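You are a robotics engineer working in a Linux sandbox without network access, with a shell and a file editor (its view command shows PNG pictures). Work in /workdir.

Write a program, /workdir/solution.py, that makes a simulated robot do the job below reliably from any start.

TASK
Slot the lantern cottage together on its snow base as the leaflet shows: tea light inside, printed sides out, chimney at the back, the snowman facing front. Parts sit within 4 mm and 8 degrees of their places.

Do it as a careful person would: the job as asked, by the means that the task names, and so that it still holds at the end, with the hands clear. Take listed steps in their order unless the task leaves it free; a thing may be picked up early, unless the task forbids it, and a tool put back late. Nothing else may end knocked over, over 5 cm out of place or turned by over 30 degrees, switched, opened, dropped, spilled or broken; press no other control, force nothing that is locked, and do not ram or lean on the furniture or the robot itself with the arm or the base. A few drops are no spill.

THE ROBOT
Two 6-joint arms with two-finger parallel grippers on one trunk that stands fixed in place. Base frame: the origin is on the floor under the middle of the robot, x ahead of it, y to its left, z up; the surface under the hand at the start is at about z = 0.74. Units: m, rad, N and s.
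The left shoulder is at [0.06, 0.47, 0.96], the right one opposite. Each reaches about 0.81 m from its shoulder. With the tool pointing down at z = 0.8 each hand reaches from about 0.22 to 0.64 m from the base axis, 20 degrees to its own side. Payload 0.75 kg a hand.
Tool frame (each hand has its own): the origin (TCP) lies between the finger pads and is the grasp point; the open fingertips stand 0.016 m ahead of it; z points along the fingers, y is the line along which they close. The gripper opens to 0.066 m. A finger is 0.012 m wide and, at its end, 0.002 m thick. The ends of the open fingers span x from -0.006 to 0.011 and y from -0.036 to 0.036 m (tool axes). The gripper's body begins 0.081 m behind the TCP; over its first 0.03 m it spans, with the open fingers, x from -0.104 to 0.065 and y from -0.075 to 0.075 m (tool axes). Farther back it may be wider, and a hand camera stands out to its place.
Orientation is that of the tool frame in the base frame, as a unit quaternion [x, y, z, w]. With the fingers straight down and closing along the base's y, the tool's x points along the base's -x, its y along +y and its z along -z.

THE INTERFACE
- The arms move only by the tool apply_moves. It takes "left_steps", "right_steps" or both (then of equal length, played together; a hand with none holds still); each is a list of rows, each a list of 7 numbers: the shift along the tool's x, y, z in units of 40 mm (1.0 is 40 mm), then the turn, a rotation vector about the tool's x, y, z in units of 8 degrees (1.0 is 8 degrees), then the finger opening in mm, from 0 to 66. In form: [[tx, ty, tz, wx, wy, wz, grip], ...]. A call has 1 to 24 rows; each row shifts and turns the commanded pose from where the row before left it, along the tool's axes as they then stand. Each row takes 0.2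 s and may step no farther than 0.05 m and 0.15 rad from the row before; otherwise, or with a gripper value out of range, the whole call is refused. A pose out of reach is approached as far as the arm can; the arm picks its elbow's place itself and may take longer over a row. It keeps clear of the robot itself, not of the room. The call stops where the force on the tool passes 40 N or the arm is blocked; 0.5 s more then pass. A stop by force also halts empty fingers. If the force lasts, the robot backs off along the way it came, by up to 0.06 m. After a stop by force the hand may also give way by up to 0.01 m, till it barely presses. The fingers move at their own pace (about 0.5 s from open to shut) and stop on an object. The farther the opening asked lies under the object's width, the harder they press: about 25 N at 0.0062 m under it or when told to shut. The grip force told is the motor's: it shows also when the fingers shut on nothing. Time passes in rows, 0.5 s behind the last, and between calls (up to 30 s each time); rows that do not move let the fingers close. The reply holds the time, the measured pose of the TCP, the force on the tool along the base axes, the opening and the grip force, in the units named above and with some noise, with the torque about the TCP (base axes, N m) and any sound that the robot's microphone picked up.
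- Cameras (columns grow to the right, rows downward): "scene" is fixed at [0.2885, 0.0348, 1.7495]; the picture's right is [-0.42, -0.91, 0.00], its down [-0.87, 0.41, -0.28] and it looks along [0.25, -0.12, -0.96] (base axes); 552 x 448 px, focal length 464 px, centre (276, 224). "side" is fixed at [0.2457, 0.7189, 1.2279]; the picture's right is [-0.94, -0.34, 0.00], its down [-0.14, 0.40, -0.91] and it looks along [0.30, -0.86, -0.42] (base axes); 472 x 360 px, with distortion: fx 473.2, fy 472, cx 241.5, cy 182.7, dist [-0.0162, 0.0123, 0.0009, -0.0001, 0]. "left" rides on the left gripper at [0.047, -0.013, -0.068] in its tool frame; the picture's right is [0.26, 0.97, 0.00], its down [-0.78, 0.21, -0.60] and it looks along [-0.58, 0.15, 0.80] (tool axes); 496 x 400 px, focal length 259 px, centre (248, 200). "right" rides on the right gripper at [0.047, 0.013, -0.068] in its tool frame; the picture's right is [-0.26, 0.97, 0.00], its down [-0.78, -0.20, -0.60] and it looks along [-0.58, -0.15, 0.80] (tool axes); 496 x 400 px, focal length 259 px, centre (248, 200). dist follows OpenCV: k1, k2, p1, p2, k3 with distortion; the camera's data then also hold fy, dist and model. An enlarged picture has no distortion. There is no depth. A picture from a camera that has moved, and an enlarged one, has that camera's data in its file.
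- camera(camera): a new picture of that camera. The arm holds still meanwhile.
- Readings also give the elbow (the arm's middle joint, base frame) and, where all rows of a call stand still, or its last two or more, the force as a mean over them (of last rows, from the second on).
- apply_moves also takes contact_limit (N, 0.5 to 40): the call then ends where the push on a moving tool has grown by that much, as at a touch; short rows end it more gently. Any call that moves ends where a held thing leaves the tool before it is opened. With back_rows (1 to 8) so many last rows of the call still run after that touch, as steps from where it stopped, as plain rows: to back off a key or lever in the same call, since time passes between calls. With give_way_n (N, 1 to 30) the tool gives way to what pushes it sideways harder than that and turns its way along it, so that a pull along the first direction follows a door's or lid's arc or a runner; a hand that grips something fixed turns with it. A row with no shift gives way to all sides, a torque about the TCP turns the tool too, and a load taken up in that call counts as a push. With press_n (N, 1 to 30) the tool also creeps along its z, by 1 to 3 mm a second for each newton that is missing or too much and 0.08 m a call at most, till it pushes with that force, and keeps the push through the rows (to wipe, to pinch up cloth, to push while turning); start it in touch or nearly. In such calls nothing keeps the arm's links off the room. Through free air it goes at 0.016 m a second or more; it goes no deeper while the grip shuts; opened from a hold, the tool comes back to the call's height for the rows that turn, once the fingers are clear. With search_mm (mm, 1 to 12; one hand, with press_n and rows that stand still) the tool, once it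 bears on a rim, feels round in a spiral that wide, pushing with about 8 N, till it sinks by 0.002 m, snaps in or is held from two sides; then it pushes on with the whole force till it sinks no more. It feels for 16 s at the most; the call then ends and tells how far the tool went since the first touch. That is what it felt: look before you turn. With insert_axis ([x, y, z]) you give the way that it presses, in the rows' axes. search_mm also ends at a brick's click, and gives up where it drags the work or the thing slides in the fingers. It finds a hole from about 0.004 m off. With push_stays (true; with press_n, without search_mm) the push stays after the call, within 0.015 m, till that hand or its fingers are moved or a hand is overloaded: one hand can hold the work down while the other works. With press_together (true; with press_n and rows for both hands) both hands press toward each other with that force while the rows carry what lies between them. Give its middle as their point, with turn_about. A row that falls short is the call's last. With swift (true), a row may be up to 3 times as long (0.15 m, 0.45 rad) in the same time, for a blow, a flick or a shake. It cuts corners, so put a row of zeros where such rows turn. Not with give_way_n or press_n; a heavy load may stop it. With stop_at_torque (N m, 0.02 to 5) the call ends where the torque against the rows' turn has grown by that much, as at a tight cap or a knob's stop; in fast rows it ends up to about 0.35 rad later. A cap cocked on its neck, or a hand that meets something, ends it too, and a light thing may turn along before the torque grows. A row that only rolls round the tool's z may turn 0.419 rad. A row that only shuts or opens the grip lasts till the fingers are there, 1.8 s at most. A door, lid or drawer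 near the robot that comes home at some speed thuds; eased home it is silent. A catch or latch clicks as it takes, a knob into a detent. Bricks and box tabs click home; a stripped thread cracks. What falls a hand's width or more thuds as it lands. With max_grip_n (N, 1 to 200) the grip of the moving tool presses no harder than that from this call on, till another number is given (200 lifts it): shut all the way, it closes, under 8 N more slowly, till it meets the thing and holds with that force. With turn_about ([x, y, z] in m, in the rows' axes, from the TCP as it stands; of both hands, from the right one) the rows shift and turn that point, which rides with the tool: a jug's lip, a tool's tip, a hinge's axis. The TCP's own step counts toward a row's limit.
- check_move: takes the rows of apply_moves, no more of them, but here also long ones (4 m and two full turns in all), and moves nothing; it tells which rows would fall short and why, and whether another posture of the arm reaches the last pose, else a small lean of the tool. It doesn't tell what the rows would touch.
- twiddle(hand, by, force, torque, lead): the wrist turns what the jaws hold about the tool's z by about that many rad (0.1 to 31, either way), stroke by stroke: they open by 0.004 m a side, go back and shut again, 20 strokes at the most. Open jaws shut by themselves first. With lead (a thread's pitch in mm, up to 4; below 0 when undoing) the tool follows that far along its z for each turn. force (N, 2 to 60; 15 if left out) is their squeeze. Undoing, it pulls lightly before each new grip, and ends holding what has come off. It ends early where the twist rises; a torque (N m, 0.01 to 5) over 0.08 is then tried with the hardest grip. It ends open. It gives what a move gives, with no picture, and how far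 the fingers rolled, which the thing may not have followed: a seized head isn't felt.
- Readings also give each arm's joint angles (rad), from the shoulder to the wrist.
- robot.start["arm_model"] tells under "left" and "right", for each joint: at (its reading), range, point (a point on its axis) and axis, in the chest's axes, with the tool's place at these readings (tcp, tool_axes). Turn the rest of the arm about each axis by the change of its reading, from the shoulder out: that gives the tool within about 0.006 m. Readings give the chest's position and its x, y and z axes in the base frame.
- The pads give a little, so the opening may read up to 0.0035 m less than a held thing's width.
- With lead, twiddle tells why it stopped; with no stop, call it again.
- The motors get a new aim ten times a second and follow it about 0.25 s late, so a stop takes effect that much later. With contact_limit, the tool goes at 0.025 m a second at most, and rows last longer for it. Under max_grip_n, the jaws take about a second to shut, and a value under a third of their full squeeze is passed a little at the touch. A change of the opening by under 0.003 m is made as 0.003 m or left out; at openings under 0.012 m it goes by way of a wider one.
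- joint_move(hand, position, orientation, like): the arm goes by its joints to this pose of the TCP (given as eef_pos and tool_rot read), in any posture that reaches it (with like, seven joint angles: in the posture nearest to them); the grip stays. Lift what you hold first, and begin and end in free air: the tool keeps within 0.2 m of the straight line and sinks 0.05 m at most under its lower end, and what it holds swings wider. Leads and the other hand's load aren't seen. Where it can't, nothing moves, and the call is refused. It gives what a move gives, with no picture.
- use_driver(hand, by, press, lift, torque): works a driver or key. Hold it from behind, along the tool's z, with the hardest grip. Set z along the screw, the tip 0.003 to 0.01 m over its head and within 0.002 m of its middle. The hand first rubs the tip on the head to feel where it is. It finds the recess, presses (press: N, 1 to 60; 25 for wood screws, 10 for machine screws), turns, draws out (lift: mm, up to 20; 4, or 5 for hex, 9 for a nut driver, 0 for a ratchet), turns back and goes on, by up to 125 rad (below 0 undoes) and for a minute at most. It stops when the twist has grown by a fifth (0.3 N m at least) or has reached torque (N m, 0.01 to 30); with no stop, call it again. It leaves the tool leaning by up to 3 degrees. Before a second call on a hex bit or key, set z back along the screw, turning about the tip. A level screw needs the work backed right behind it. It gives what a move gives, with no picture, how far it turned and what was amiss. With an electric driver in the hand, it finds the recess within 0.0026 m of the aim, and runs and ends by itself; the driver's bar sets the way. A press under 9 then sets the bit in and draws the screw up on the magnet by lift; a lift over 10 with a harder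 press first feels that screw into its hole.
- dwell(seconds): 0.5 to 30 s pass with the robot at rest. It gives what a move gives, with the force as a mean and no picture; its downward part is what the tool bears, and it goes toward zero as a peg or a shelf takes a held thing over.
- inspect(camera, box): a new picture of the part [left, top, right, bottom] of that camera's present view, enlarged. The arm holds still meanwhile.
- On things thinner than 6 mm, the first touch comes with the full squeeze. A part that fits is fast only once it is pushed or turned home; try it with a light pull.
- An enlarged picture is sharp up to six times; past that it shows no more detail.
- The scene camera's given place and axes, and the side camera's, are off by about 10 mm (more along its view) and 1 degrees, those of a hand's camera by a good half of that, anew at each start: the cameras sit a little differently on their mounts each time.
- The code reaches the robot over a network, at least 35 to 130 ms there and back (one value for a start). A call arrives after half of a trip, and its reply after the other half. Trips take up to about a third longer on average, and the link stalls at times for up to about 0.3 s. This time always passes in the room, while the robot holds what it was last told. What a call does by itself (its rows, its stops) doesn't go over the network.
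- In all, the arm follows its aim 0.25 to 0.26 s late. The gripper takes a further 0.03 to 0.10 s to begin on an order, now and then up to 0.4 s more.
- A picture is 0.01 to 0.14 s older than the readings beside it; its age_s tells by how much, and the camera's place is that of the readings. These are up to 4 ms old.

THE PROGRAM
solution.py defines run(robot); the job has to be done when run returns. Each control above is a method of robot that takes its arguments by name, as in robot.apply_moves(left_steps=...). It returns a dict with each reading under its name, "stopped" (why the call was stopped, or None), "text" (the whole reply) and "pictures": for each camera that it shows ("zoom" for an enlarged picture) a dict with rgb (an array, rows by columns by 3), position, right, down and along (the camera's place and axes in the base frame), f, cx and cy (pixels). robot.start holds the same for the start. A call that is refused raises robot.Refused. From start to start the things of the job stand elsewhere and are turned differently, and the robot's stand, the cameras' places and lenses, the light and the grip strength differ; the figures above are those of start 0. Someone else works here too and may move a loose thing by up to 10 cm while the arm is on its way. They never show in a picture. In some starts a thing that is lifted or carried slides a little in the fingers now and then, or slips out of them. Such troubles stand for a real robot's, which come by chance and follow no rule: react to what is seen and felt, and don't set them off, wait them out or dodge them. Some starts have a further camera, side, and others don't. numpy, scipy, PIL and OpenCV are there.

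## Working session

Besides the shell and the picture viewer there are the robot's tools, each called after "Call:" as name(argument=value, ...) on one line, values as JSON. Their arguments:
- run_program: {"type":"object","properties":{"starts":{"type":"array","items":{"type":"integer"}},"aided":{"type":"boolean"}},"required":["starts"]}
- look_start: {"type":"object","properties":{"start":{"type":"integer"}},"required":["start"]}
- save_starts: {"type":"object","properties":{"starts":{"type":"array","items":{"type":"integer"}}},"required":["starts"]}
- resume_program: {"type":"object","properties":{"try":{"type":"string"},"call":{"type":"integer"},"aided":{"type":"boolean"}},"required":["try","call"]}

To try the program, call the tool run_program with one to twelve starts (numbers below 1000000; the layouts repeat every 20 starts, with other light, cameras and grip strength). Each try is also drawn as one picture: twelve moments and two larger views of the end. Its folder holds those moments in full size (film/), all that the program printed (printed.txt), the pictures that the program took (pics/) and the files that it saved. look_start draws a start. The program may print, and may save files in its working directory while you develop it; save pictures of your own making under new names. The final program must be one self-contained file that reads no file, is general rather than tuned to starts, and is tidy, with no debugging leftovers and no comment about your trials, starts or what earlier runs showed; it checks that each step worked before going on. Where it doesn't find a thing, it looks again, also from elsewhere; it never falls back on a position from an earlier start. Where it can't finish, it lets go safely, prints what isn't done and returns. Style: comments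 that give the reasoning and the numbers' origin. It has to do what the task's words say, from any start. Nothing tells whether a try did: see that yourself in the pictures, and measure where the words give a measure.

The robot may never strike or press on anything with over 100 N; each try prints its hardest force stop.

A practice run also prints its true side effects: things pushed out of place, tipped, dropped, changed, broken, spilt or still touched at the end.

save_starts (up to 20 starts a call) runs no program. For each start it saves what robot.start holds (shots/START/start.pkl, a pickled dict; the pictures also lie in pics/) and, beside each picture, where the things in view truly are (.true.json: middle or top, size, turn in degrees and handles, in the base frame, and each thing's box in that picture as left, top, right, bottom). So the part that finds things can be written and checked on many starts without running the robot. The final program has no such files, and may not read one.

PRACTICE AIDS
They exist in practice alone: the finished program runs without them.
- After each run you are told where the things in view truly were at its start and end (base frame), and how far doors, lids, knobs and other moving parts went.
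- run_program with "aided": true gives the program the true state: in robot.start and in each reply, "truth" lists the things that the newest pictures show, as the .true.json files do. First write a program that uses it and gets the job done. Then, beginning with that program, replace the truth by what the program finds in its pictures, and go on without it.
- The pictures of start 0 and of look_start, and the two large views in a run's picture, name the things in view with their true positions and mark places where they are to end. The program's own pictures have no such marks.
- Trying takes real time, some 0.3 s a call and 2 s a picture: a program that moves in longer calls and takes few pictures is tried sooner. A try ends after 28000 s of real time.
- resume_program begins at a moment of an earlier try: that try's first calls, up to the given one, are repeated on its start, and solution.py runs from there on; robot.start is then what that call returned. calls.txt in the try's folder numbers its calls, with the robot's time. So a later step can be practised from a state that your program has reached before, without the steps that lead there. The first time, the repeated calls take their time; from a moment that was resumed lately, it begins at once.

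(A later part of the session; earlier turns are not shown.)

```bash
cd /workdir && wc -l dev/p*.py dev/hooks.py && cat dev/mk.sh && cat dev/p1_geom.py dev/p2_shape.py dev/p3_model.py
```

```text
    65 dev/p1_geom.py
    80 dev/p2_shape.py
   161 dev/p3_model.py
   331 dev/p4_vision.py
    44 dev/p5_link.py
   309 dev/p6_arm.py
   407 dev/p7_scene.py
   377 dev/p8_skills.py
   243 dev/p9_job.py
    13 dev/plot.py
   113 dev/pm.py
   123 dev/hooks.py
  2266 total
#!/bin/bash
cd /workdir; cat dev/p[1-8]_*.py ${1:-dev/p9_job.py} dev/hooks.py > solution.py; python3 -c "import solution"
import itertools

import cv2
import numpy as np
from scipy.spatial import cKDTree
from scipy.spatial.transform import Rotation

# ---------------------------------------------------------------------------------------------
# Poses. Lengths are in mm throughout; metres appear only where the robot is read.
# ---------------------------------------------------------------------------------------------

X_AXIS, Y_AXIS, Z_AXIS = np.eye(3)
DEG = np.pi / 180


def unit(v):
    v = np.asarray(v, float)
    return v / np.linalg.norm(v)


def frame(rot=np.eye(3), at=(0, 0, 0)):
    pose = np.eye(4)
    pose[:3, :3], pose[:3, 3] = rot, at
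    return pose


def shift(x=0.0, y=0.0, z=0.0):
    return frame(at=(x, y, z))


def turn(axis, degrees):
    return frame(Rotation.from_rotvec(unit(axis) * degrees * DEG).as_matrix())


def inverse(pose):
    return frame(pose[:3, :3].T, -pose[:3, :3].T @ pose[:3, 3])


def apply(pose, points):
    return np.asarray(points, float) @ pose[:3, :3].T + pose[:3, 3]


def to_pose(six):
    """A pose from a shift (mm) and a rotation vector (degrees)."""
    return frame(Rotation.from_rotvec(np.asarray(six[3:], float) * DEG).as_matrix(), six[:3])


def to_six(pose):
    return np.r_[pose[:3, 3], Rotation.from_matrix(pose[:3, :3]).as_rotvec() / DEG]


def squared_up(pose):
    """The nearest pose whose axes are exactly at right angles; readings come rounded."""
    u, _, vt = np.linalg.svd(pose[:3, :3])
    return frame(u @ vt, pose[:3, 3])


def heading(v):
    return np.arctan2(v[1], v[0]) / DEG


def wrap(degrees, period=360):
    return (degrees + period / 2) % period - period / 2


# ---------------------------------------------------------------------------------------------
# Solids made of flat coloured faces.
# ---------------------------------------------------------------------------------------------

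class Shape:
    """Faces are loops that run anticlockwise as seen from outside; further loops are holes."""

    def __init__(self):
        self.loops, self.colours, self.normals, self.offsets = [], [], [], []
        self._edges = self._points = None

    def face(self, loop, colour, holes=()):
        loop = np.asarray(loop, float)
        normal = np.cross(loop, np.roll(loop, -1, 0)).sum(0)
        if np.linalg.norm(normal) > 1e-6:
            self.loops.append([loop] + [np.asarray(h, float) for h in holes])
            self.colours.append(colour)
            self.normals.append(unit(normal))
            self.offsets.append(unit(normal) @ loop.mean(0))
        return self

    def band(self, low, high, colour):
        """The faces between two loops with equally many corners."""
        for i in range(len(low)):
            self.face([low[i - 1], low[i], high[i], high[i - 1]], colour)
        return self

    def prism(self, low, high, colour, top=None, bottom=None, holes=()):
        self.band(low, high, colour).face(high, top or colour, holes)
        return self.face(low[::-1], bottom or colour)

    def add(self, other, pose=np.eye(4)):
        for loops, colour in zip(other.loops, other.colours):
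            self.face(apply(pose, loops[0]), colour, [apply(pose, h) for h in loops[1:]])
        return self

    def edges(self):
        """Every edge once, as an array of end point pairs."""
        if self._edges is None:
            found = {}
            for loop in (loop for loops in self.loops for loop in loops):
                for a, b in zip(loop, np.roll(loop, 1, 0)):
                    found[tuple(sorted([tuple(a.round(2)), tuple(b.round(2))]))] = (a, b)
            self._edges = np.array(list(found.values()))
        return self._edges

    def points(self, pitch=6):
        """Points all over the surface, to measure distances with."""
        if self._points is None:
            found = []
            for loop in (loops[0] for loops in self.loops):
                middle = loop.mean(0)
                for a, b in zip(loop - middle, np.roll(loop, 1, 0) - middle):
                    along, out = (np.linspace(0, 1, int(d / pitch) + 2) for d in np.linalg.norm([b - a, a], axis=1))
                    found.append((middle + out[:, None, None] * (a + along[:, None] * (b - a))).reshape(-1, 3))
            found = np.concatenate(found)
            self._points = found[np.unique(np.rint(found / (0.7 * pitch)), axis=0, return_index=True)[1]]
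        return self._points


def rect(dx, dy, z, x=0.0, y=0.0):
    return np.array([[x + i * dx / 2, y + j * dy / 2, z] for i, j in ((-1, -1), (1, -1), (1, 1), (-1, 1))])


def circle(radius, z, x=0.0, y=0.0, corners=24):
    a = np.arange(corners) * 2 * np.pi / corners
    return np.c_[x + radius * np.cos(a), y + radius * np.sin(a), np.full(corners, z)]


def block(dx, dy, z0, z1, colour, x=0.0, y=0.0, **more):
    return Shape().prism(rect(dx, dy, z0, x, y), rect(dx, dy, z1, x, y), colour, **more)


def sink_slot(shape, dx, dy, top, floor, rim, inside, x=0.0, y=0.0):
    """Adds the faces of a slot with a 1 mm chamfer and returns its mouth."""
    mouth, throat, foot = rect(dx + 2, dy + 2, top, x, y), rect(dx, dy, top - 1, x, y), rect(dx, dy, floor, x, y)
    shape.band(mouth, throat, rim).band(throat, foot, inside).face(foot, inside)
    return mouth


# ---------------------------------------------------------------------------------------------
# The kit. Sizes and colours are measured from close pictures, places follow the leaflet's plan.
# The board's frame has its origin on the board's top under the middle of the snow base; x runs
# to the back and y to the left. Where the board and the loose things lie is found by looking.
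# ---------------------------------------------------------------------------------------------

WHITE, BLUE, GOLD, TAN = (210, 210, 212), (81, 104, 135), (210, 162, 68), (166, 142, 110)
WOOD, DARK, BLACK, SHADE = (175, 145, 108), (100, 100, 102), (55, 54, 53), (85, 67, 48)
RED, GREEN, TEAL, BROWN = (165, 45, 56), (39, 82, 56), (70, 150, 145), (148, 104, 65)
CREAM, FLAME, STAR, CLAY = (221, 221, 214), (255, 195, 90), (235, 188, 70), (170, 115, 92)
BRICK, HARDBOARD, GREY, PALE = (146, 80, 59), (150, 115, 80), (150, 158, 178), (235, 232, 232)
SNOW, WINDOW = (255, 255, 255), (255, 240, 195)

TABLE_Z, RACK_TOP, RACK_DEPTH, BASE_TOP = -10.0, 13.0, 10.0, 14.5
BOARD_LOW, BOARD_HIGH = np.array([-160.0, -340.0]), np.array([120.0, 340.0])
TAB, SLOT_WIDTH, SLOT_PLAY = 9.0, 3.6, 0.7  # a tab's height; a slot's width and its extra length
RING_X, SOCKET_X, SOCKET_TOP, PEG = 25.0, 24.0, 60.0, 9.5
CHIMNEY_RACK = (-125.0, -70.0)

# For each plate: its rack (x, y) and the width of what stands in the rack's slot.
RACKS = {"door gable": (80, 180, 56), "back gable": (80, 285, 44), "right wall": (0, 190, 36),
         "left wall": (0, 285, 36), "tall fir foot": (80, -185, 20), "short fir foot": (0, -185, 20),
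         "tall fir top": (80, -280, 54), "short fir top": (0, -280, 46), "snowman": (-90, -280, 16),
         "fence": (-90, -190, 40)}

# The base's slots (x, y) and the turn that brings the print, which faces front in the rack, outside.
SLOTS = {"door gable": (-6.5, 0, 0), "back gable": (56.5, 0, 180), "right wall": (25, -40.5, 90),
         "left wall": (25, 40.5, -90), "tall fir foot": (25, 88, 0), "short fir foot": (15, -88, 0),
         "snowman": (-52, -55, 0), "fence": (-55, 60, 0)}

# Half of each plate's outline (y, z) from its shoulder up. A fir's foot has its slit at the top,
# and its top has it at the bottom.
GABLE, WALL = [(42, 0), (42, 61), (0, 96)], [(29, 0), (29, 60.5)]
OUTLINES = {
    "door gable": GABLE, "back gable": GABLE, "right wall": WALL, "left wall": WALL,
    "tall fir foot": [(27, 0), (27, 9.5), (17.3, 31), (21.6, 31), (11.4, 55), (2.8, 55), (1.8, 54), (1.8, 28)],
    "short fir foot": [(23, 0), (23, 7), (14.5, 24.4), (18.4, 24.4), (9.8, 43), (2.8, 43), (1.8, 42), (1.8, 21.6)],
    "tall fir top": [(1.8, 29.5), (1.8, 1), (2.8, 0), (27, 0), (27, 10.3), (17.3, 32), (21.6, 32), (10.8, 57.4),
                     (14.6, 57.4), (3.2, 78.8)],
    "short fir top": [(1.8, 23.5), (1.8, 1), (2.8, 0), (23, 0), (23, 8.7), (14.9, 25.4), (18.4, 25.4), (9.4, 45.4),
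                      (12.6, 45.4), (3.2, 58.8)],
    "snowman": [(11.2, 0), (11.2, 1), (13.9, 4.8), (15.1, 10.9), (13.8, 17.2), (7.8, 24.2), (10.1, 30.9),
                (9.4, 35.3), (7.6, 37.5), (7.6, 49.5)],
    "fence": [(32, 0), (32, 27), (28, 31), (24, 27), (24, 22), (18, 22), (18, 27), (14, 31), (10, 27), (10, 22),
              (4, 22), (4, 27), (0, 31)]}
STAR_OUTLINE = [(9.1, 0), (6.5, 7.1), (10.1, 12.2), (3.8, 13.1), (0, 18.2)]

# The patches of the prints that stand out: the range of y, the range of z and the colour.
SNOW_STRIP = 2.8  # along the foot of the house
PRINTS = {
    "door gable": [(-36, -18, 18.5, 40.5, WINDOW), (18, 36, 18.5, 40.5, WINDOW), (-12, 12, 0, 45.5, SNOW),
                   (-10, 10, 0, 43.5, GREEN)],
    "back gable": [(-9, 9, 20.5, 42.5, WINDOW)],
    "right wall": [(-24, -6, 20.5, 42.5, WINDOW), (6, 24, 20.5, 42.5, WINDOW)],
    "left wall": [(-24, -6, 20.5, 42.5, WINDOW), (6, 24, 20.5, 42.5, WINDOW)],
    "snowman": [(-7.6, 7.6, 39, 49.5, BLACK), (-7.8, 7.8, 22.5, 26, RED), (-8, -4, 14, 22.5, RED)]}


def mirrored(half):
    return list(half) + [(-y, z) for y, z in half[::-1] if y]


def slab(half, x0, x1, rim, front=None, back=None):
    """A mirrored outline (y, z), drawn out along x."""
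    outline = np.array(mirrored(half), float)
    low, high = (np.c_[np.full(len(outline), x), outline] for x in (x0, x1))
    return Shape().prism(low, high, rim, top=back, bottom=front)


def plate_shape(name):
    """A 3 mm plate. Its origin is the middle of its shoulder, and its print faces -x."""
    outline, tab = OUTLINES[name], RACKS[name][2] / 2
    colour = GREEN if "tall" in name else TEAL if "short" in name else {"snowman": PALE, "fence": BROWN}.get(name, RED)
    if name not in SLOTS:
        star = slab(STAR_OUTLINE, -1.5, 1.5, colour, STAR, STAR)
        return slab(outline, -1.5, 1.5, colour).add(star, shift(z=outline[-1][1]))
    foot = [(tab, -TAB), (tab, 0), outline[0]]
    shape = slab(foot + outline[1:], -1.5, 1.5, colour, back=colour if "fir" in name else TAN)
    patches = [(mirrored(foot + [(outline[0][0], SNOW_STRIP)]), SNOW)] * (colour == RED)
    patches += [([(y0, z0), (y1, z0), (y1, z1), (y0, z1)], paint) for y0, y1, z0, z1, paint in PRINTS.get(name, ())]
    for layer, (patch, paint) in enumerate(patches):  # each lies a hair's breadth over the last
        shape.face([(-1.505 - 0.005 * layer, y, z) for y, z in patch[::-1]], paint)
    return shape


def holder(size, hole, z0, z1, floor, colour, x, y):
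    """A block with a chamfered hole."""
    shape = Shape()
    mouth = sink_slot(shape, *hole, z1, floor, colour, SHADE, x, y)
    return shape.prism(rect(*size, z0, x, y), rect(*size, z1, x, y), colour, holes=[mouth])


def board_shape():
    shape = block(*(BOARD_HIGH - BOARD_LOW), TABLE_Z, 0, HARDBOARD, *(BOARD_HIGH + BOARD_LOW) / 2, top=BLUE)
    for i, j in ((-1, -1), (-1, 1), (1, -1), (1, 1)):  # the corner blocks that hold the base
        shape.add(block(4.2, 22.4, 0, 8.2, TAN, i * 78.1, j * 116))
        shape.add(block(18.2, 4.2, 0, 8.2, TAN, i * 66.9, j * 125.1))
    for x, y, width in RACKS.values():
        shape.add(holder((15.6, width + 13.7), (SLOT_WIDTH, width + SLOT_PLAY), 0, RACK_TOP, 3, TAN, x, y))
    return shape.add(holder((19.8, 19.8), (11.8, 11.8), 0, RACK_TOP, 3, TAN, *CHIMNEY_RACK))


def base_shape():
    shape, mouths = Shape(), []
    for name, (x, y, yaw) in SLOTS.items():
        size = (SLOT_WIDTH, RACKS[name][2] + SLOT_PLAY)[::-1 if yaw % 180 else 1]
        mouths.append(sink_slot(shape, *size, BASE_TOP, BASE_TOP - 10, (200, 200, 203), DARK, x, y))
    return shape.prism(rect(150, 244, 0), rect(150, 244, BASE_TOP), GREY, top=WHITE, holes=mouths)


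def ring_shape():
    shape = Shape().face(circle(19, BASE_TOP + 0.1, RING_X), DARK)  # it lies in the tea light's shadow
    ring = [circle(r, BASE_TOP + z, RING_X) for r, z in ((22.4, 0), (22.4, 4), (19.5, 4), (19, 3.5), (19, 0))]
    for outer, inner in zip(ring, ring[1:]):
        shape.band(outer, inner, GOLD)
    return shape


def roof_shape():
    """Its origin lies midway between the eaves, and its ridge runs along x, to the chimney's socket."""
    shape = slab([(0, 41.9), (50, 0), (50, 4.2), (0, 45.8)], -40, 40, WHITE)
    shape.add(block(49, 3, 43, 59.7, GOLD, -11.5))
    return shape.add(holder((19.8, 19.8), (11.8, 11.8), 34, SOCKET_TOP, SOCKET_TOP - 11, CLAY, SOCKET_X, 0))


def tea_light_shape():
    shape = Shape().prism(circle(18, 0), circle(18, 17), np.multiply(CREAM, 1.6), top=CREAM)  # its side glows
    flame = [circle(r, z, corners=8) for r, z in ((2.3, 17), (4.3, 22), (3.2, 27), (0.4, 33))]
    for low, high in zip(flame, flame[1:]):
        shape.band(low, high, FLAME)
    return shape


def chimney_shape():
    """Its origin is where the peg leaves the body."""
    return block(16, 16, 0, 29 - PEG, BRICK, top=WHITE, bottom=(175, 175, 177)).add(block(11, 11, -PEG, 0, TAN))


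# The gripper, in the tool's frame. A finger is given by its sections: z, the range of x, how far
# its inner face recedes on the -x side, and its thickness.
FINGERTIP = 16.0
FINGER = [(16, -5, 5, 0, 1.6), (-14, -15.8, 10.6, 3, 15.4), (-30, -21, 15, 4.5, 23), (-40, -25, 21, 5.5, 26),
          (-62, -32, 21, 7.7, 26)]


def finger_shape(sign, sections):
    loops = [np.array([[x0, sign * y, z], [x1, sign * y / 6, z], [x1, sign * t, z], [x0, sign * t, z]])[::sign]
             for z, x0, x1, y, t in sections]
    shape = Shape().face(loops[0], BLACK).face(loops[-1][::-1], BLACK)
    for high, low in zip(loops, loops[1:]):
        for i in range(4):  # its sides are twisted, so each is made of two triangles
            shape.face([low[i - 1], low[i], high[i]], BLACK).face([low[i - 1], high[i], high[i - 1]], BLACK)
    return shape


def wrist_shape():
    """The finger rail, the housing on one side of it and the camera on the other."""
    shape = block(60, 150, -125, -81, BLACK, -5).add(block(104, 64, -140, -81, BLACK, -52))
    return shape.add(block(40, 64, -110, -56, BLACK, 45))
```

```bash
cd /workdir && cat dev/p4_vision.py dev/p5_link.py
```

```text
# ---------------------------------------------------------------------------------------------
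# Seeing: the models are drawn into a picture's view, their edges are sought along their normals,
# and the poses of cameras and parts are fitted to what is found.
# ---------------------------------------------------------------------------------------------

class Node:
    """A pose relative to a parent (None: the board), and perhaps a shape that rides with it."""

    def __init__(self, pose=np.eye(4), parent=None, shape=None, name="", sharp=True):
        self.pose, self.parent, self.shape, self.name = pose.copy(), parent, shape, name
        self.sharp = sharp  # False: it hides what lies behind it, but its edges aren't used

    def world(self):
        return self.pose if self.parent is None else self.parent.world() @ self.pose

    def attach(self, parent):
        self.pose = self.world() if parent is None else inverse(parent.world()) @ self.world()
        self.parent = parent

    def blunt(self):
        return Node(self.pose, self.parent, self.shape, sharp=False)

    def rides_on(self, node):
        return self is node or (self.parent is not None and self.parent.rides_on(node))


def features(rgb):
    """Brightness and two colour axes from the logs of the channels. Differences of these don't
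    depend on exposure or colour cast. Brightness counts less, as shadows change it most."""
    r, g, b = np.moveaxis(np.log(np.asarray(rgb, np.float32) + 14), -1, 0)
    return np.stack([(r + g + b) * 0.25, (r - b) * 0.7, (r + b - 2 * g) * 0.5], -1).astype(np.float32)


def sample(image, uv):
    uv = np.asarray(uv, np.float32)
    flat = uv.reshape(-1, 2)
    count = len(flat)
    flat = np.pad(flat, ((0, -count % 1000), (0, 0))).reshape(-1, 1000, 2)  # remap limits each side
    got = cv2.remap(image, flat, None, cv2.INTER_LINEAR, borderMode=cv2.BORDER_REPLICATE)
    return got.reshape(-1, 3)[:count].reshape(*uv.shape[:-1], 3)


def edge_score(step, expected):
    """From 0 to 1: how well a measured step of the features agrees with the expected one."""
    size = np.linalg.norm(expected, axis=-1)
    along = (step * expected).sum(-1) / size
    across = np.sqrt(np.maximum((step * step).sum(-1) - along * along, 0))
    return np.clip((along - 0.7 * across) / (0.55 * size), 0, 1)


class Picture:
    NEAR = 8.0

    def __init__(self, data, camera):
        self.rgb, self.camera = np.asarray(data["rgb"])[..., :3], camera
        self.f = float(data["f"])
        self.centre = np.array([data["cx"], data["cy"]]) - 0.5  # to the index of the pixel's middle
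        self.size = np.array(self.rgb.shape[1::-1])
        self.backdrop = WOOD  # what shows where no model does
        self._smoothed = {}

    def without_colours(self):
        """Each pixel's strongest channel: black things then stand out alike from all others."""
        self.rgb, self.backdrop = np.repeat(self.rgb.max(-1, keepdims=True), 3, -1), (130, 130, 130)
        return self

    def around(self, point, half):
        """The part of the picture within so many pixels of where it shows a point."""
        low = np.clip(self.project(point) - half, 0, self.size - 20).astype(int)
        cx, cy = self.centre + 0.5 - low
        rgb = self.rgb[low[1]:low[1] + int(2 * half), low[0]:low[0] + int(2 * half)]
        return Picture({"rgb": rgb, "f": self.f, "cx": cx, "cy": cy}, self.camera)

    def smoothed(self, sigma):
        if sigma not in self._smoothed:
            self._smoothed[sigma] = cv2.GaussianBlur(self.rgb.astype(np.float32), (0, 0), sigma)
        return self._smoothed[sigma]

    def pixel(self, points):
        """Pixels of points that are given in the camera's frame."""
        return points[..., :2] / points[..., 2:] * self.f + self.centre

    def project(self, points):
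        return self.pixel(apply(inverse(self.camera.world()), points))

    def at_height(self, uv, z):
        """The points of the plane at this height that the pixels show."""
        camera = self.camera.world()
        rays = np.concatenate([(uv - self.centre) / self.f, np.ones_like(uv[..., :1])], -1) @ camera[:3, :3].T
        return camera[:3, 3] + rays * (z - camera[2, 3]) / np.minimum(rays[..., 2:], -1e-3)

    def inside(self, uv, margin=0):
        return ((uv >= margin) & (uv <= self.size - 1 - margin)).all(-1)

    def clipped(self, loop):
        """The part of a loop that lies in front of the camera."""
        if loop[:, 2].min() >= self.NEAR:
            return loop
        out = []
        for a, b in zip(np.roll(loop, 1, 0), loop):
            if (a[2] < self.NEAR) != (b[2] < self.NEAR):
                out.append(a + (b - a) * (self.NEAR - a[2]) / (b[2] - a[2]))
            if b[2] >= self.NEAR:
                out.append(b)
        return np.array(out).reshape(-1, 3)

    def sees(self, points):
        """False if these camera-frame points all lie beyond one border of the view."""
        low, high = -self.centre / self.f, (self.size - self.centre) / self.f
        xy, z = points[:, :2], points[:, 2:]
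        return not ((xy < low * z).all(0).any() or (xy > high * z).all(0).any())

    def draw(self, bodies):
        """Which face each pixel shows, and for each face its body, plane and features."""
        width, height = self.size
        ids, nearness = np.zeros((height, width), np.int32), np.zeros((height, width), np.float32)
        rays_u = ((np.arange(width) - self.centre[0]) / self.f).astype(np.float32)
        rays_v = ((np.arange(height) - self.centre[1]) / self.f).astype(np.float32)
        owners, planes, colours = [-1], [[0, 0, 0, -1e9]], [self.backdrop]
        to_camera = inverse(self.camera.world())
        for index, body in enumerate(bodies):
            world = body.world()
            pose, shape = to_camera @ world, body.shape
            if not self.sees(apply(pose, shape.edges().reshape(-1, 3))):
                continue
            normals = np.array(shape.normals) @ pose[:3, :3].T
            offsets = np.array(shape.offsets) + normals @ pose[:3, 3]
            light = 0.52 + 0.48 * np.maximum(np.array(shape.normals) @ world[2, :3], 0)  # from above
            for k in np.flatnonzero(offsets < -0.01):
                loops = [self.clipped(apply(pose, loop)) for loop in shape.loops[k]]
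                if len(loops[0]) < 3:
                    continue
                loops = [self.pixel(loop) for loop in loops if len(loop) > 2]
                u0, v0 = np.maximum(np.floor(loops[0].min(0)), 0).astype(int)
                u1, v1 = np.minimum(np.ceil(loops[0].max(0)) + 1, self.size).astype(int)
                if u0 >= u1 or v0 >= v1:
                    continue
                mask = np.zeros((v1 - v0, u1 - u0), np.uint8)
                cv2.fillPoly(mask, [np.rint((loop - (u0, v0)) * 8).astype(np.int32) for loop in loops], 1, shift=3)
                a, b, c = (normals[k] / offsets[k]).astype(np.float32)
                near = a * rays_u[u0:u1] + b * rays_v[v0:v1, None] + c
                shown = (mask > 0) & (near > nearness[v0:v1, u0:u1])
                nearness[v0:v1, u0:u1][shown] = near[shown]
                ids[v0:v1, u0:u1][shown] = len(owners)
                owners.append(index)
                planes.append([*normals[k], offsets[k]])
                colours.append(np.array(shape.colours[k]) * light[k])
        return ids, np.array(owners), np.array(planes, float), np.array(colours, float)

    def misfit(self, bodies, cast=0):
        """How each pixel differs from the drawn models, and the index of the body that it shows."""
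        ids, owners, _, colours = self.draw(bodies)
        return features(self.smoothed(0.8)) - features(colours)[ids] - cast, owners[ids]

    def spread_over(self, ends, pose, spacing):
        """Places on the edges, evenly spaced in the picture and clear of its border, and their ways."""
        seen = apply(pose, ends)
        low, high = (4 - self.centre) / self.f, (self.size - 5 - self.centre) / self.f
        room = np.concatenate([seen[..., :2] - low * seen[..., 2:], high * seen[..., 2:] - seen[..., :2],
                               seen[..., 2:] - 2 * self.NEAR], -1)
        a, b = room[:, 0], room[:, 1]
        cut = a / np.where(a == b, 1e-9, a - b)
        first, last = np.where(a < 0, cut, 0).max(1), np.where(b < 0, cut, 1).min(1)
        keep = (first < last) & ~((a < 0) & (b < 0)).any(1)
        way = (ends[:, 1] - ends[:, 0])[keep]
        ends = ends[keep, :1] + way[:, None] * np.c_[first, last][keep, :, None]
        seen = apply(pose, ends)
        span = np.linalg.norm(np.diff(self.pixel(seen), axis=1)[:, 0], axis=1)
        counts = np.rint(span / spacing + 0.2).astype(int)
        which = np.repeat(np.arange(len(ends)), counts)
        part = (np.arange(len(which)) - np.repeat(np.cumsum(counts) - counts, counts) + 0.5) / counts[which]
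        near, far = seen[which, 0, 2], seen[which, 1, 2]
        part = (part * near / (part * near + (1 - part) * far))[:, None]
        way = way / np.linalg.norm(way, axis=1)[:, None]
        return ends[which, 0] * (1 - part) + ends[which, 1] * part, way[which]

    def marks(self, bodies, spacing=7):
        """Points on the visible edges: their body, their place and way on it, the expected step."""
        ids, owners, planes, colours = self.draw(bodies)
        looks = features(colours)
        to_camera = inverse(self.camera.world())
        out = []
        for index, body in enumerate(bodies):
            if not body.sharp or index not in owners:
                continue
            pose = to_camera @ body.world()
            place, way = self.spread_over(body.shape.edges(), pose, spacing)
            points, uv, normal = self.trace(pose, place, way)
            sides = [ids[tuple(np.rint(uv + s * normal).astype(int).T[::-1])] for s in (-1.8, 1.8)]
            gaps = [(planes[s, :3] * points).sum(1) - planes[s, 3] for s in sides]
            # Visible: in front of what is drawn on both sides, and on a face of its own on one.
            keep = (gaps[0] > -0.05) & (gaps[1] > -0.05)
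            keep &= np.any([(owners[s] == index) & (g < 0.05) for s, g in zip(sides, gaps)], 0)
            step = looks[sides[1]] - looks[sides[0]]
            keep &= np.linalg.norm(step, axis=1) > 0.33  # weaker steps are lost in the shading
            out.append((body, place[keep], way[keep], step[keep]))
        return [mark for mark in out if len(mark[1])]

    def trace(self, pose, place, way):
        points = apply(pose, place)
        uv = self.pixel(points)
        along = self.pixel(points + 0.01 * way @ pose[:3, :3].T) - uv
        along /= np.linalg.norm(along, axis=1)[:, None] + 1e-12
        return points, uv, along[:, ::-1] * (-1, 1)

    def traced(self, body, place, way):
        return self.trace(inverse(self.camera.world()) @ body.world(), place, way)

    def seek(self, uv, normal, step, reach):
        """The offset along each normal to the best fitting edge within reach, and its score."""
        line = np.arange(-reach - 3, reach + 4)
        colours = sample(self.smoothed(0.8), uv[:, None] + line[:, None] * normal[:, None])
        profile = features(colours)
        score = edge_score(profile[:, 4:] - profile[:, :-4], step[:, None])
        slope = np.linalg.norm(colours[:, 3:-1] - colours[:, 1:-3], axis=-1)  # logs would shift its peak
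        before, here, after = slope[:, :-2], slope[:, 1:-1], slope[:, 2:]
        offsets = line[3:-3]
        score = score[:, 1:-1] * ((here >= before) & (here > after))
        score *= self.inside(uv[:, None] + offsets[:, None] * normal[:, None], 2)
        best = np.argmax(score * np.exp(-0.7 * (offsets / reach) ** 2), axis=1)
        rows = np.arange(len(uv))
        before, here, after = before[rows, best], here[rows, best], after[rows, best]
        fine = 0.5 * (after - before) / np.maximum(2 * here - before - after, 1e-6)
        return offsets[best] + np.clip(fine, -0.5, 0.5), score[rows, best]

    def agreement(self, uv, normal, step, offsets, sigma):
        """The mean edge score of the marks when they are moved by each of the offsets."""
        image, at = features(self.smoothed(sigma)), uv + offsets[:, None]
        gap = (1.3 * sigma + 0.7) * normal
        score = edge_score(sample(image, at + gap) - sample(image, at - gap), step)
        return (score * self.inside(at, 2)).mean(1)

    def best_shift(self, marks, reach, rolls=(0,)):
        """The shift (px) and the turn about the picture's centre that suit the marks best."""
        traced = [self.traced(*mark[:3]) for mark in marks]
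        uv, normal = (np.concatenate([t[i] for t in traced]) for i in (1, 2))
        step = np.concatenate([mark[3] for mark in marks])
        uv, normal, step = (a[::len(a) // 260 + 1] for a in (uv, normal, step))
        pitch = max(2, int(round(reach / 16)))
        line = np.arange(-(reach // pitch), reach // pitch + 1) * pitch
        offsets = np.stack(np.meshgrid(line, line), -1).reshape(-1, 2)
        liking = 1 - 0.1 * (np.linalg.norm(offsets, axis=1) / reach) ** 2
        results = []
        for roll in rolls:
            rot = turn(Z_AXIS, roll)[:2, :2]
            scores = liking * self.agreement((uv - self.centre) @ rot.T + self.centre, normal @ rot.T,
                                             step, offsets, 0.7 * pitch)
            results.append((scores.max(), roll, *offsets[scores.argmax()]))
        _, roll, du, dv = max(results)
        return np.array([du, dv]), roll, uv.mean(0)

    def aim_camera(self, bodies, reach, rolls=(0,)):
        """A coarse search: turns the camera so that the fixed edges fall on those in the picture."""
        marks = [m for m in self.marks(bodies) if not m[0].rides_on(self.camera)]
        if marks:
            move, roll, middle = self.best_shift(marks, reach, rolls)
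            rolled = turn(Z_AXIS, roll)
            old = unit(apply(rolled, [*(middle - self.centre), self.f]))
            new = unit([*(old[:2] / old[2] * self.f + move), self.f])
            swing = frame(Rotation.from_rotvec(np.cross(old, new)).as_matrix())
            self.camera.pose = self.camera.pose @ inverse(swing @ rolled)


class Fit:
    """Fits the poses of some nodes to the edges in some pictures.

    free maps each node to its uncertainty before the fit: six sigmas (mm, degrees) along and about
    its own axes, or a covariance. reaches are the distances (px) over which edges are sought, one
    for each round. prior gives the expected poses where they differ from the starting ones.
    """

    def __init__(self, pictures, bodies, free, reaches=(10, 5, 3), prior=None):
        self.picture, self.free = pictures[0], list(free)
        expected = [(prior or {}).get(node, node.pose).copy() for node in self.free]
        spreads = [np.asarray(s, float) for s in free.values()]
        stiffness = [np.linalg.inv(s if s.ndim == 2 else np.diag(s ** 2)) for s in spreads]
        for reach in reaches:
            self.matches = []
            for picture in pictures:
                for body, place, way, step in picture.marks(bodies):
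                    _, uv, normal = picture.traced(body, place, way)
                    offset, score = picture.seek(uv, normal, step, reach)
                    self.matches.append((picture, body, place, way, uv + offset[:, None] * normal, score))
            for width in np.geomspace(1.5 * reach, max(0.5 * reach, 1.6), 5):
                self.improve(expected, stiffness, width)

    def misses(self, picture, body, place, way, found):
        points, uv, normal = picture.traced(body, place, way)
        return points, normal, ((found - uv) * normal).sum(1)

    def improve(self, expected, stiffness, width):
        """One Gauss-Newton step with Tukey's weights, which drop misses beyond width (px)."""
        size = 6 * len(self.free)
        matrix, pull = np.zeros((size, size)), np.zeros(size)
        for k, node in enumerate(self.free):
            own = slice(6 * k, 6 * k + 6)
            matrix[own, own] += stiffness[k]
            pull[own] += stiffness[k] @ to_six(inverse(node.pose) @ expected[k])
        for picture, body, place, way, found, score in self.matches:
            points, normal, miss = self.misses(picture, body, place, way, found)
            depth = points[:, 2:]
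            slope = picture.f / depth * np.c_[normal, -(normal * points[:, :2] / depth).sum(1)]
            rows = np.zeros((len(miss), size))
            for k, node in enumerate(self.free):
                sign = int(body.rides_on(node)) - int(picture.camera.rides_on(node))
                if sign:
                    to_node = inverse(node.world()) @ picture.camera.world()
                    push = slope @ to_node[:3, :3].T
                    rows[:, 6 * k:6 * k + 6] = sign * np.c_[push, np.cross(apply(to_node, points), push) * DEG]
            # Neighbouring marks err alike, so each counts as good to 1.5 px only.
            weight = score * np.maximum(1 - (miss / width) ** 2, 0) ** 2 / 1.5 ** 2
            matrix += rows.T @ (rows * weight[:, None])
            pull += rows.T @ (weight * miss)
        self.covariance = np.linalg.inv(matrix)
        for node, change in zip(self.free, (self.covariance @ pull).reshape(-1, 6)):
            node.pose = node.pose @ to_pose(change)

    def spread(self, node):
        k = 6 * self.free.index(node)
        return self.covariance[k:k + 6, k:k + 6]

    def support(self, bodies=None, picture=None):
        """The share of the expected edge marks that were found in place, and their number."""
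        hits = total = 0
        for match in self.matches:
            if (bodies is None or match[1] in bodies) and picture in (None, match[0]):
                hits += int(((np.abs(self.misses(*match[:5])[2]) < 1.5) & (match[5] > 0.25)).sum())
                total += len(match[5])
        return hits / max(total, 1), hits


# ---------------------------------------------------------------------------------------------
# An arm's kinematics, from the robot's own model. Joint angles are in degrees.
# ---------------------------------------------------------------------------------------------

def gap_between(start, end):
    """The shift and the turn from one pose to another, in the axes that both are given in."""
    return np.r_[end[:3, 3] - start[:3, 3], to_six(end @ inverse(start))[3:]]


def moved_by(pose, gap):
    return frame(to_pose(gap)[:3, :3] @ pose[:3, :3], pose[:3, 3] + gap[:3])


class Linkage:
    def __init__(self, model, chest):
        self.used = [i for i, axis in enumerate(model["axis"]) if any(axis)]
        self.zero = np.array(model["at"])[self.used] / DEG
        self.limits = np.array(model["range"])[self.used] / DEG
        self.points = apply(chest, 1000 * np.array(model["point"])[self.used])
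        self.axes = np.array([unit(model["axis"][i]) for i in self.used]) @ chest[:3, :3].T
        self.tool = squared_up(chest @ frame(np.array(model["tool_axes"]).T, 1000 * np.array(model["tcp"])))
        self.shoulder = self.points[1]

    def forward(self, joints):
        """The tool's pose, and how it shifts and turns for a degree of each joint."""
        turns = Rotation.from_rotvec(self.axes * (joints - self.zero)[:, None] * DEG).as_matrix()
        chain, axes, points = np.eye(4), [], []
        for axis, point, rot in zip(self.axes, self.points, turns):
            axes.append(chain[:3, :3] @ axis)
            points.append(apply(chain, point))
            chain = chain @ frame(rot, point - rot @ point)
        tool = chain @ self.tool
        return tool, np.c_[np.cross(axes, tool[:3, 3] - np.array(points)) * DEG, axes].T

    def solve(self, pose, joints):
        """The joint angles near the given ones that reach the pose, or None."""
        for _ in range(40):
            tool, slopes = self.forward(joints)
            gap = gap_between(tool, pose)
            if np.abs(gap).max() < 0.005:
                return joints
            step = np.linalg.solve(slopes.T @ slopes + 1e-3 * np.eye(6), slopes.T @ gap)
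            joints = joints + step * min(1, 20 / np.abs(step).max())
        return None
```

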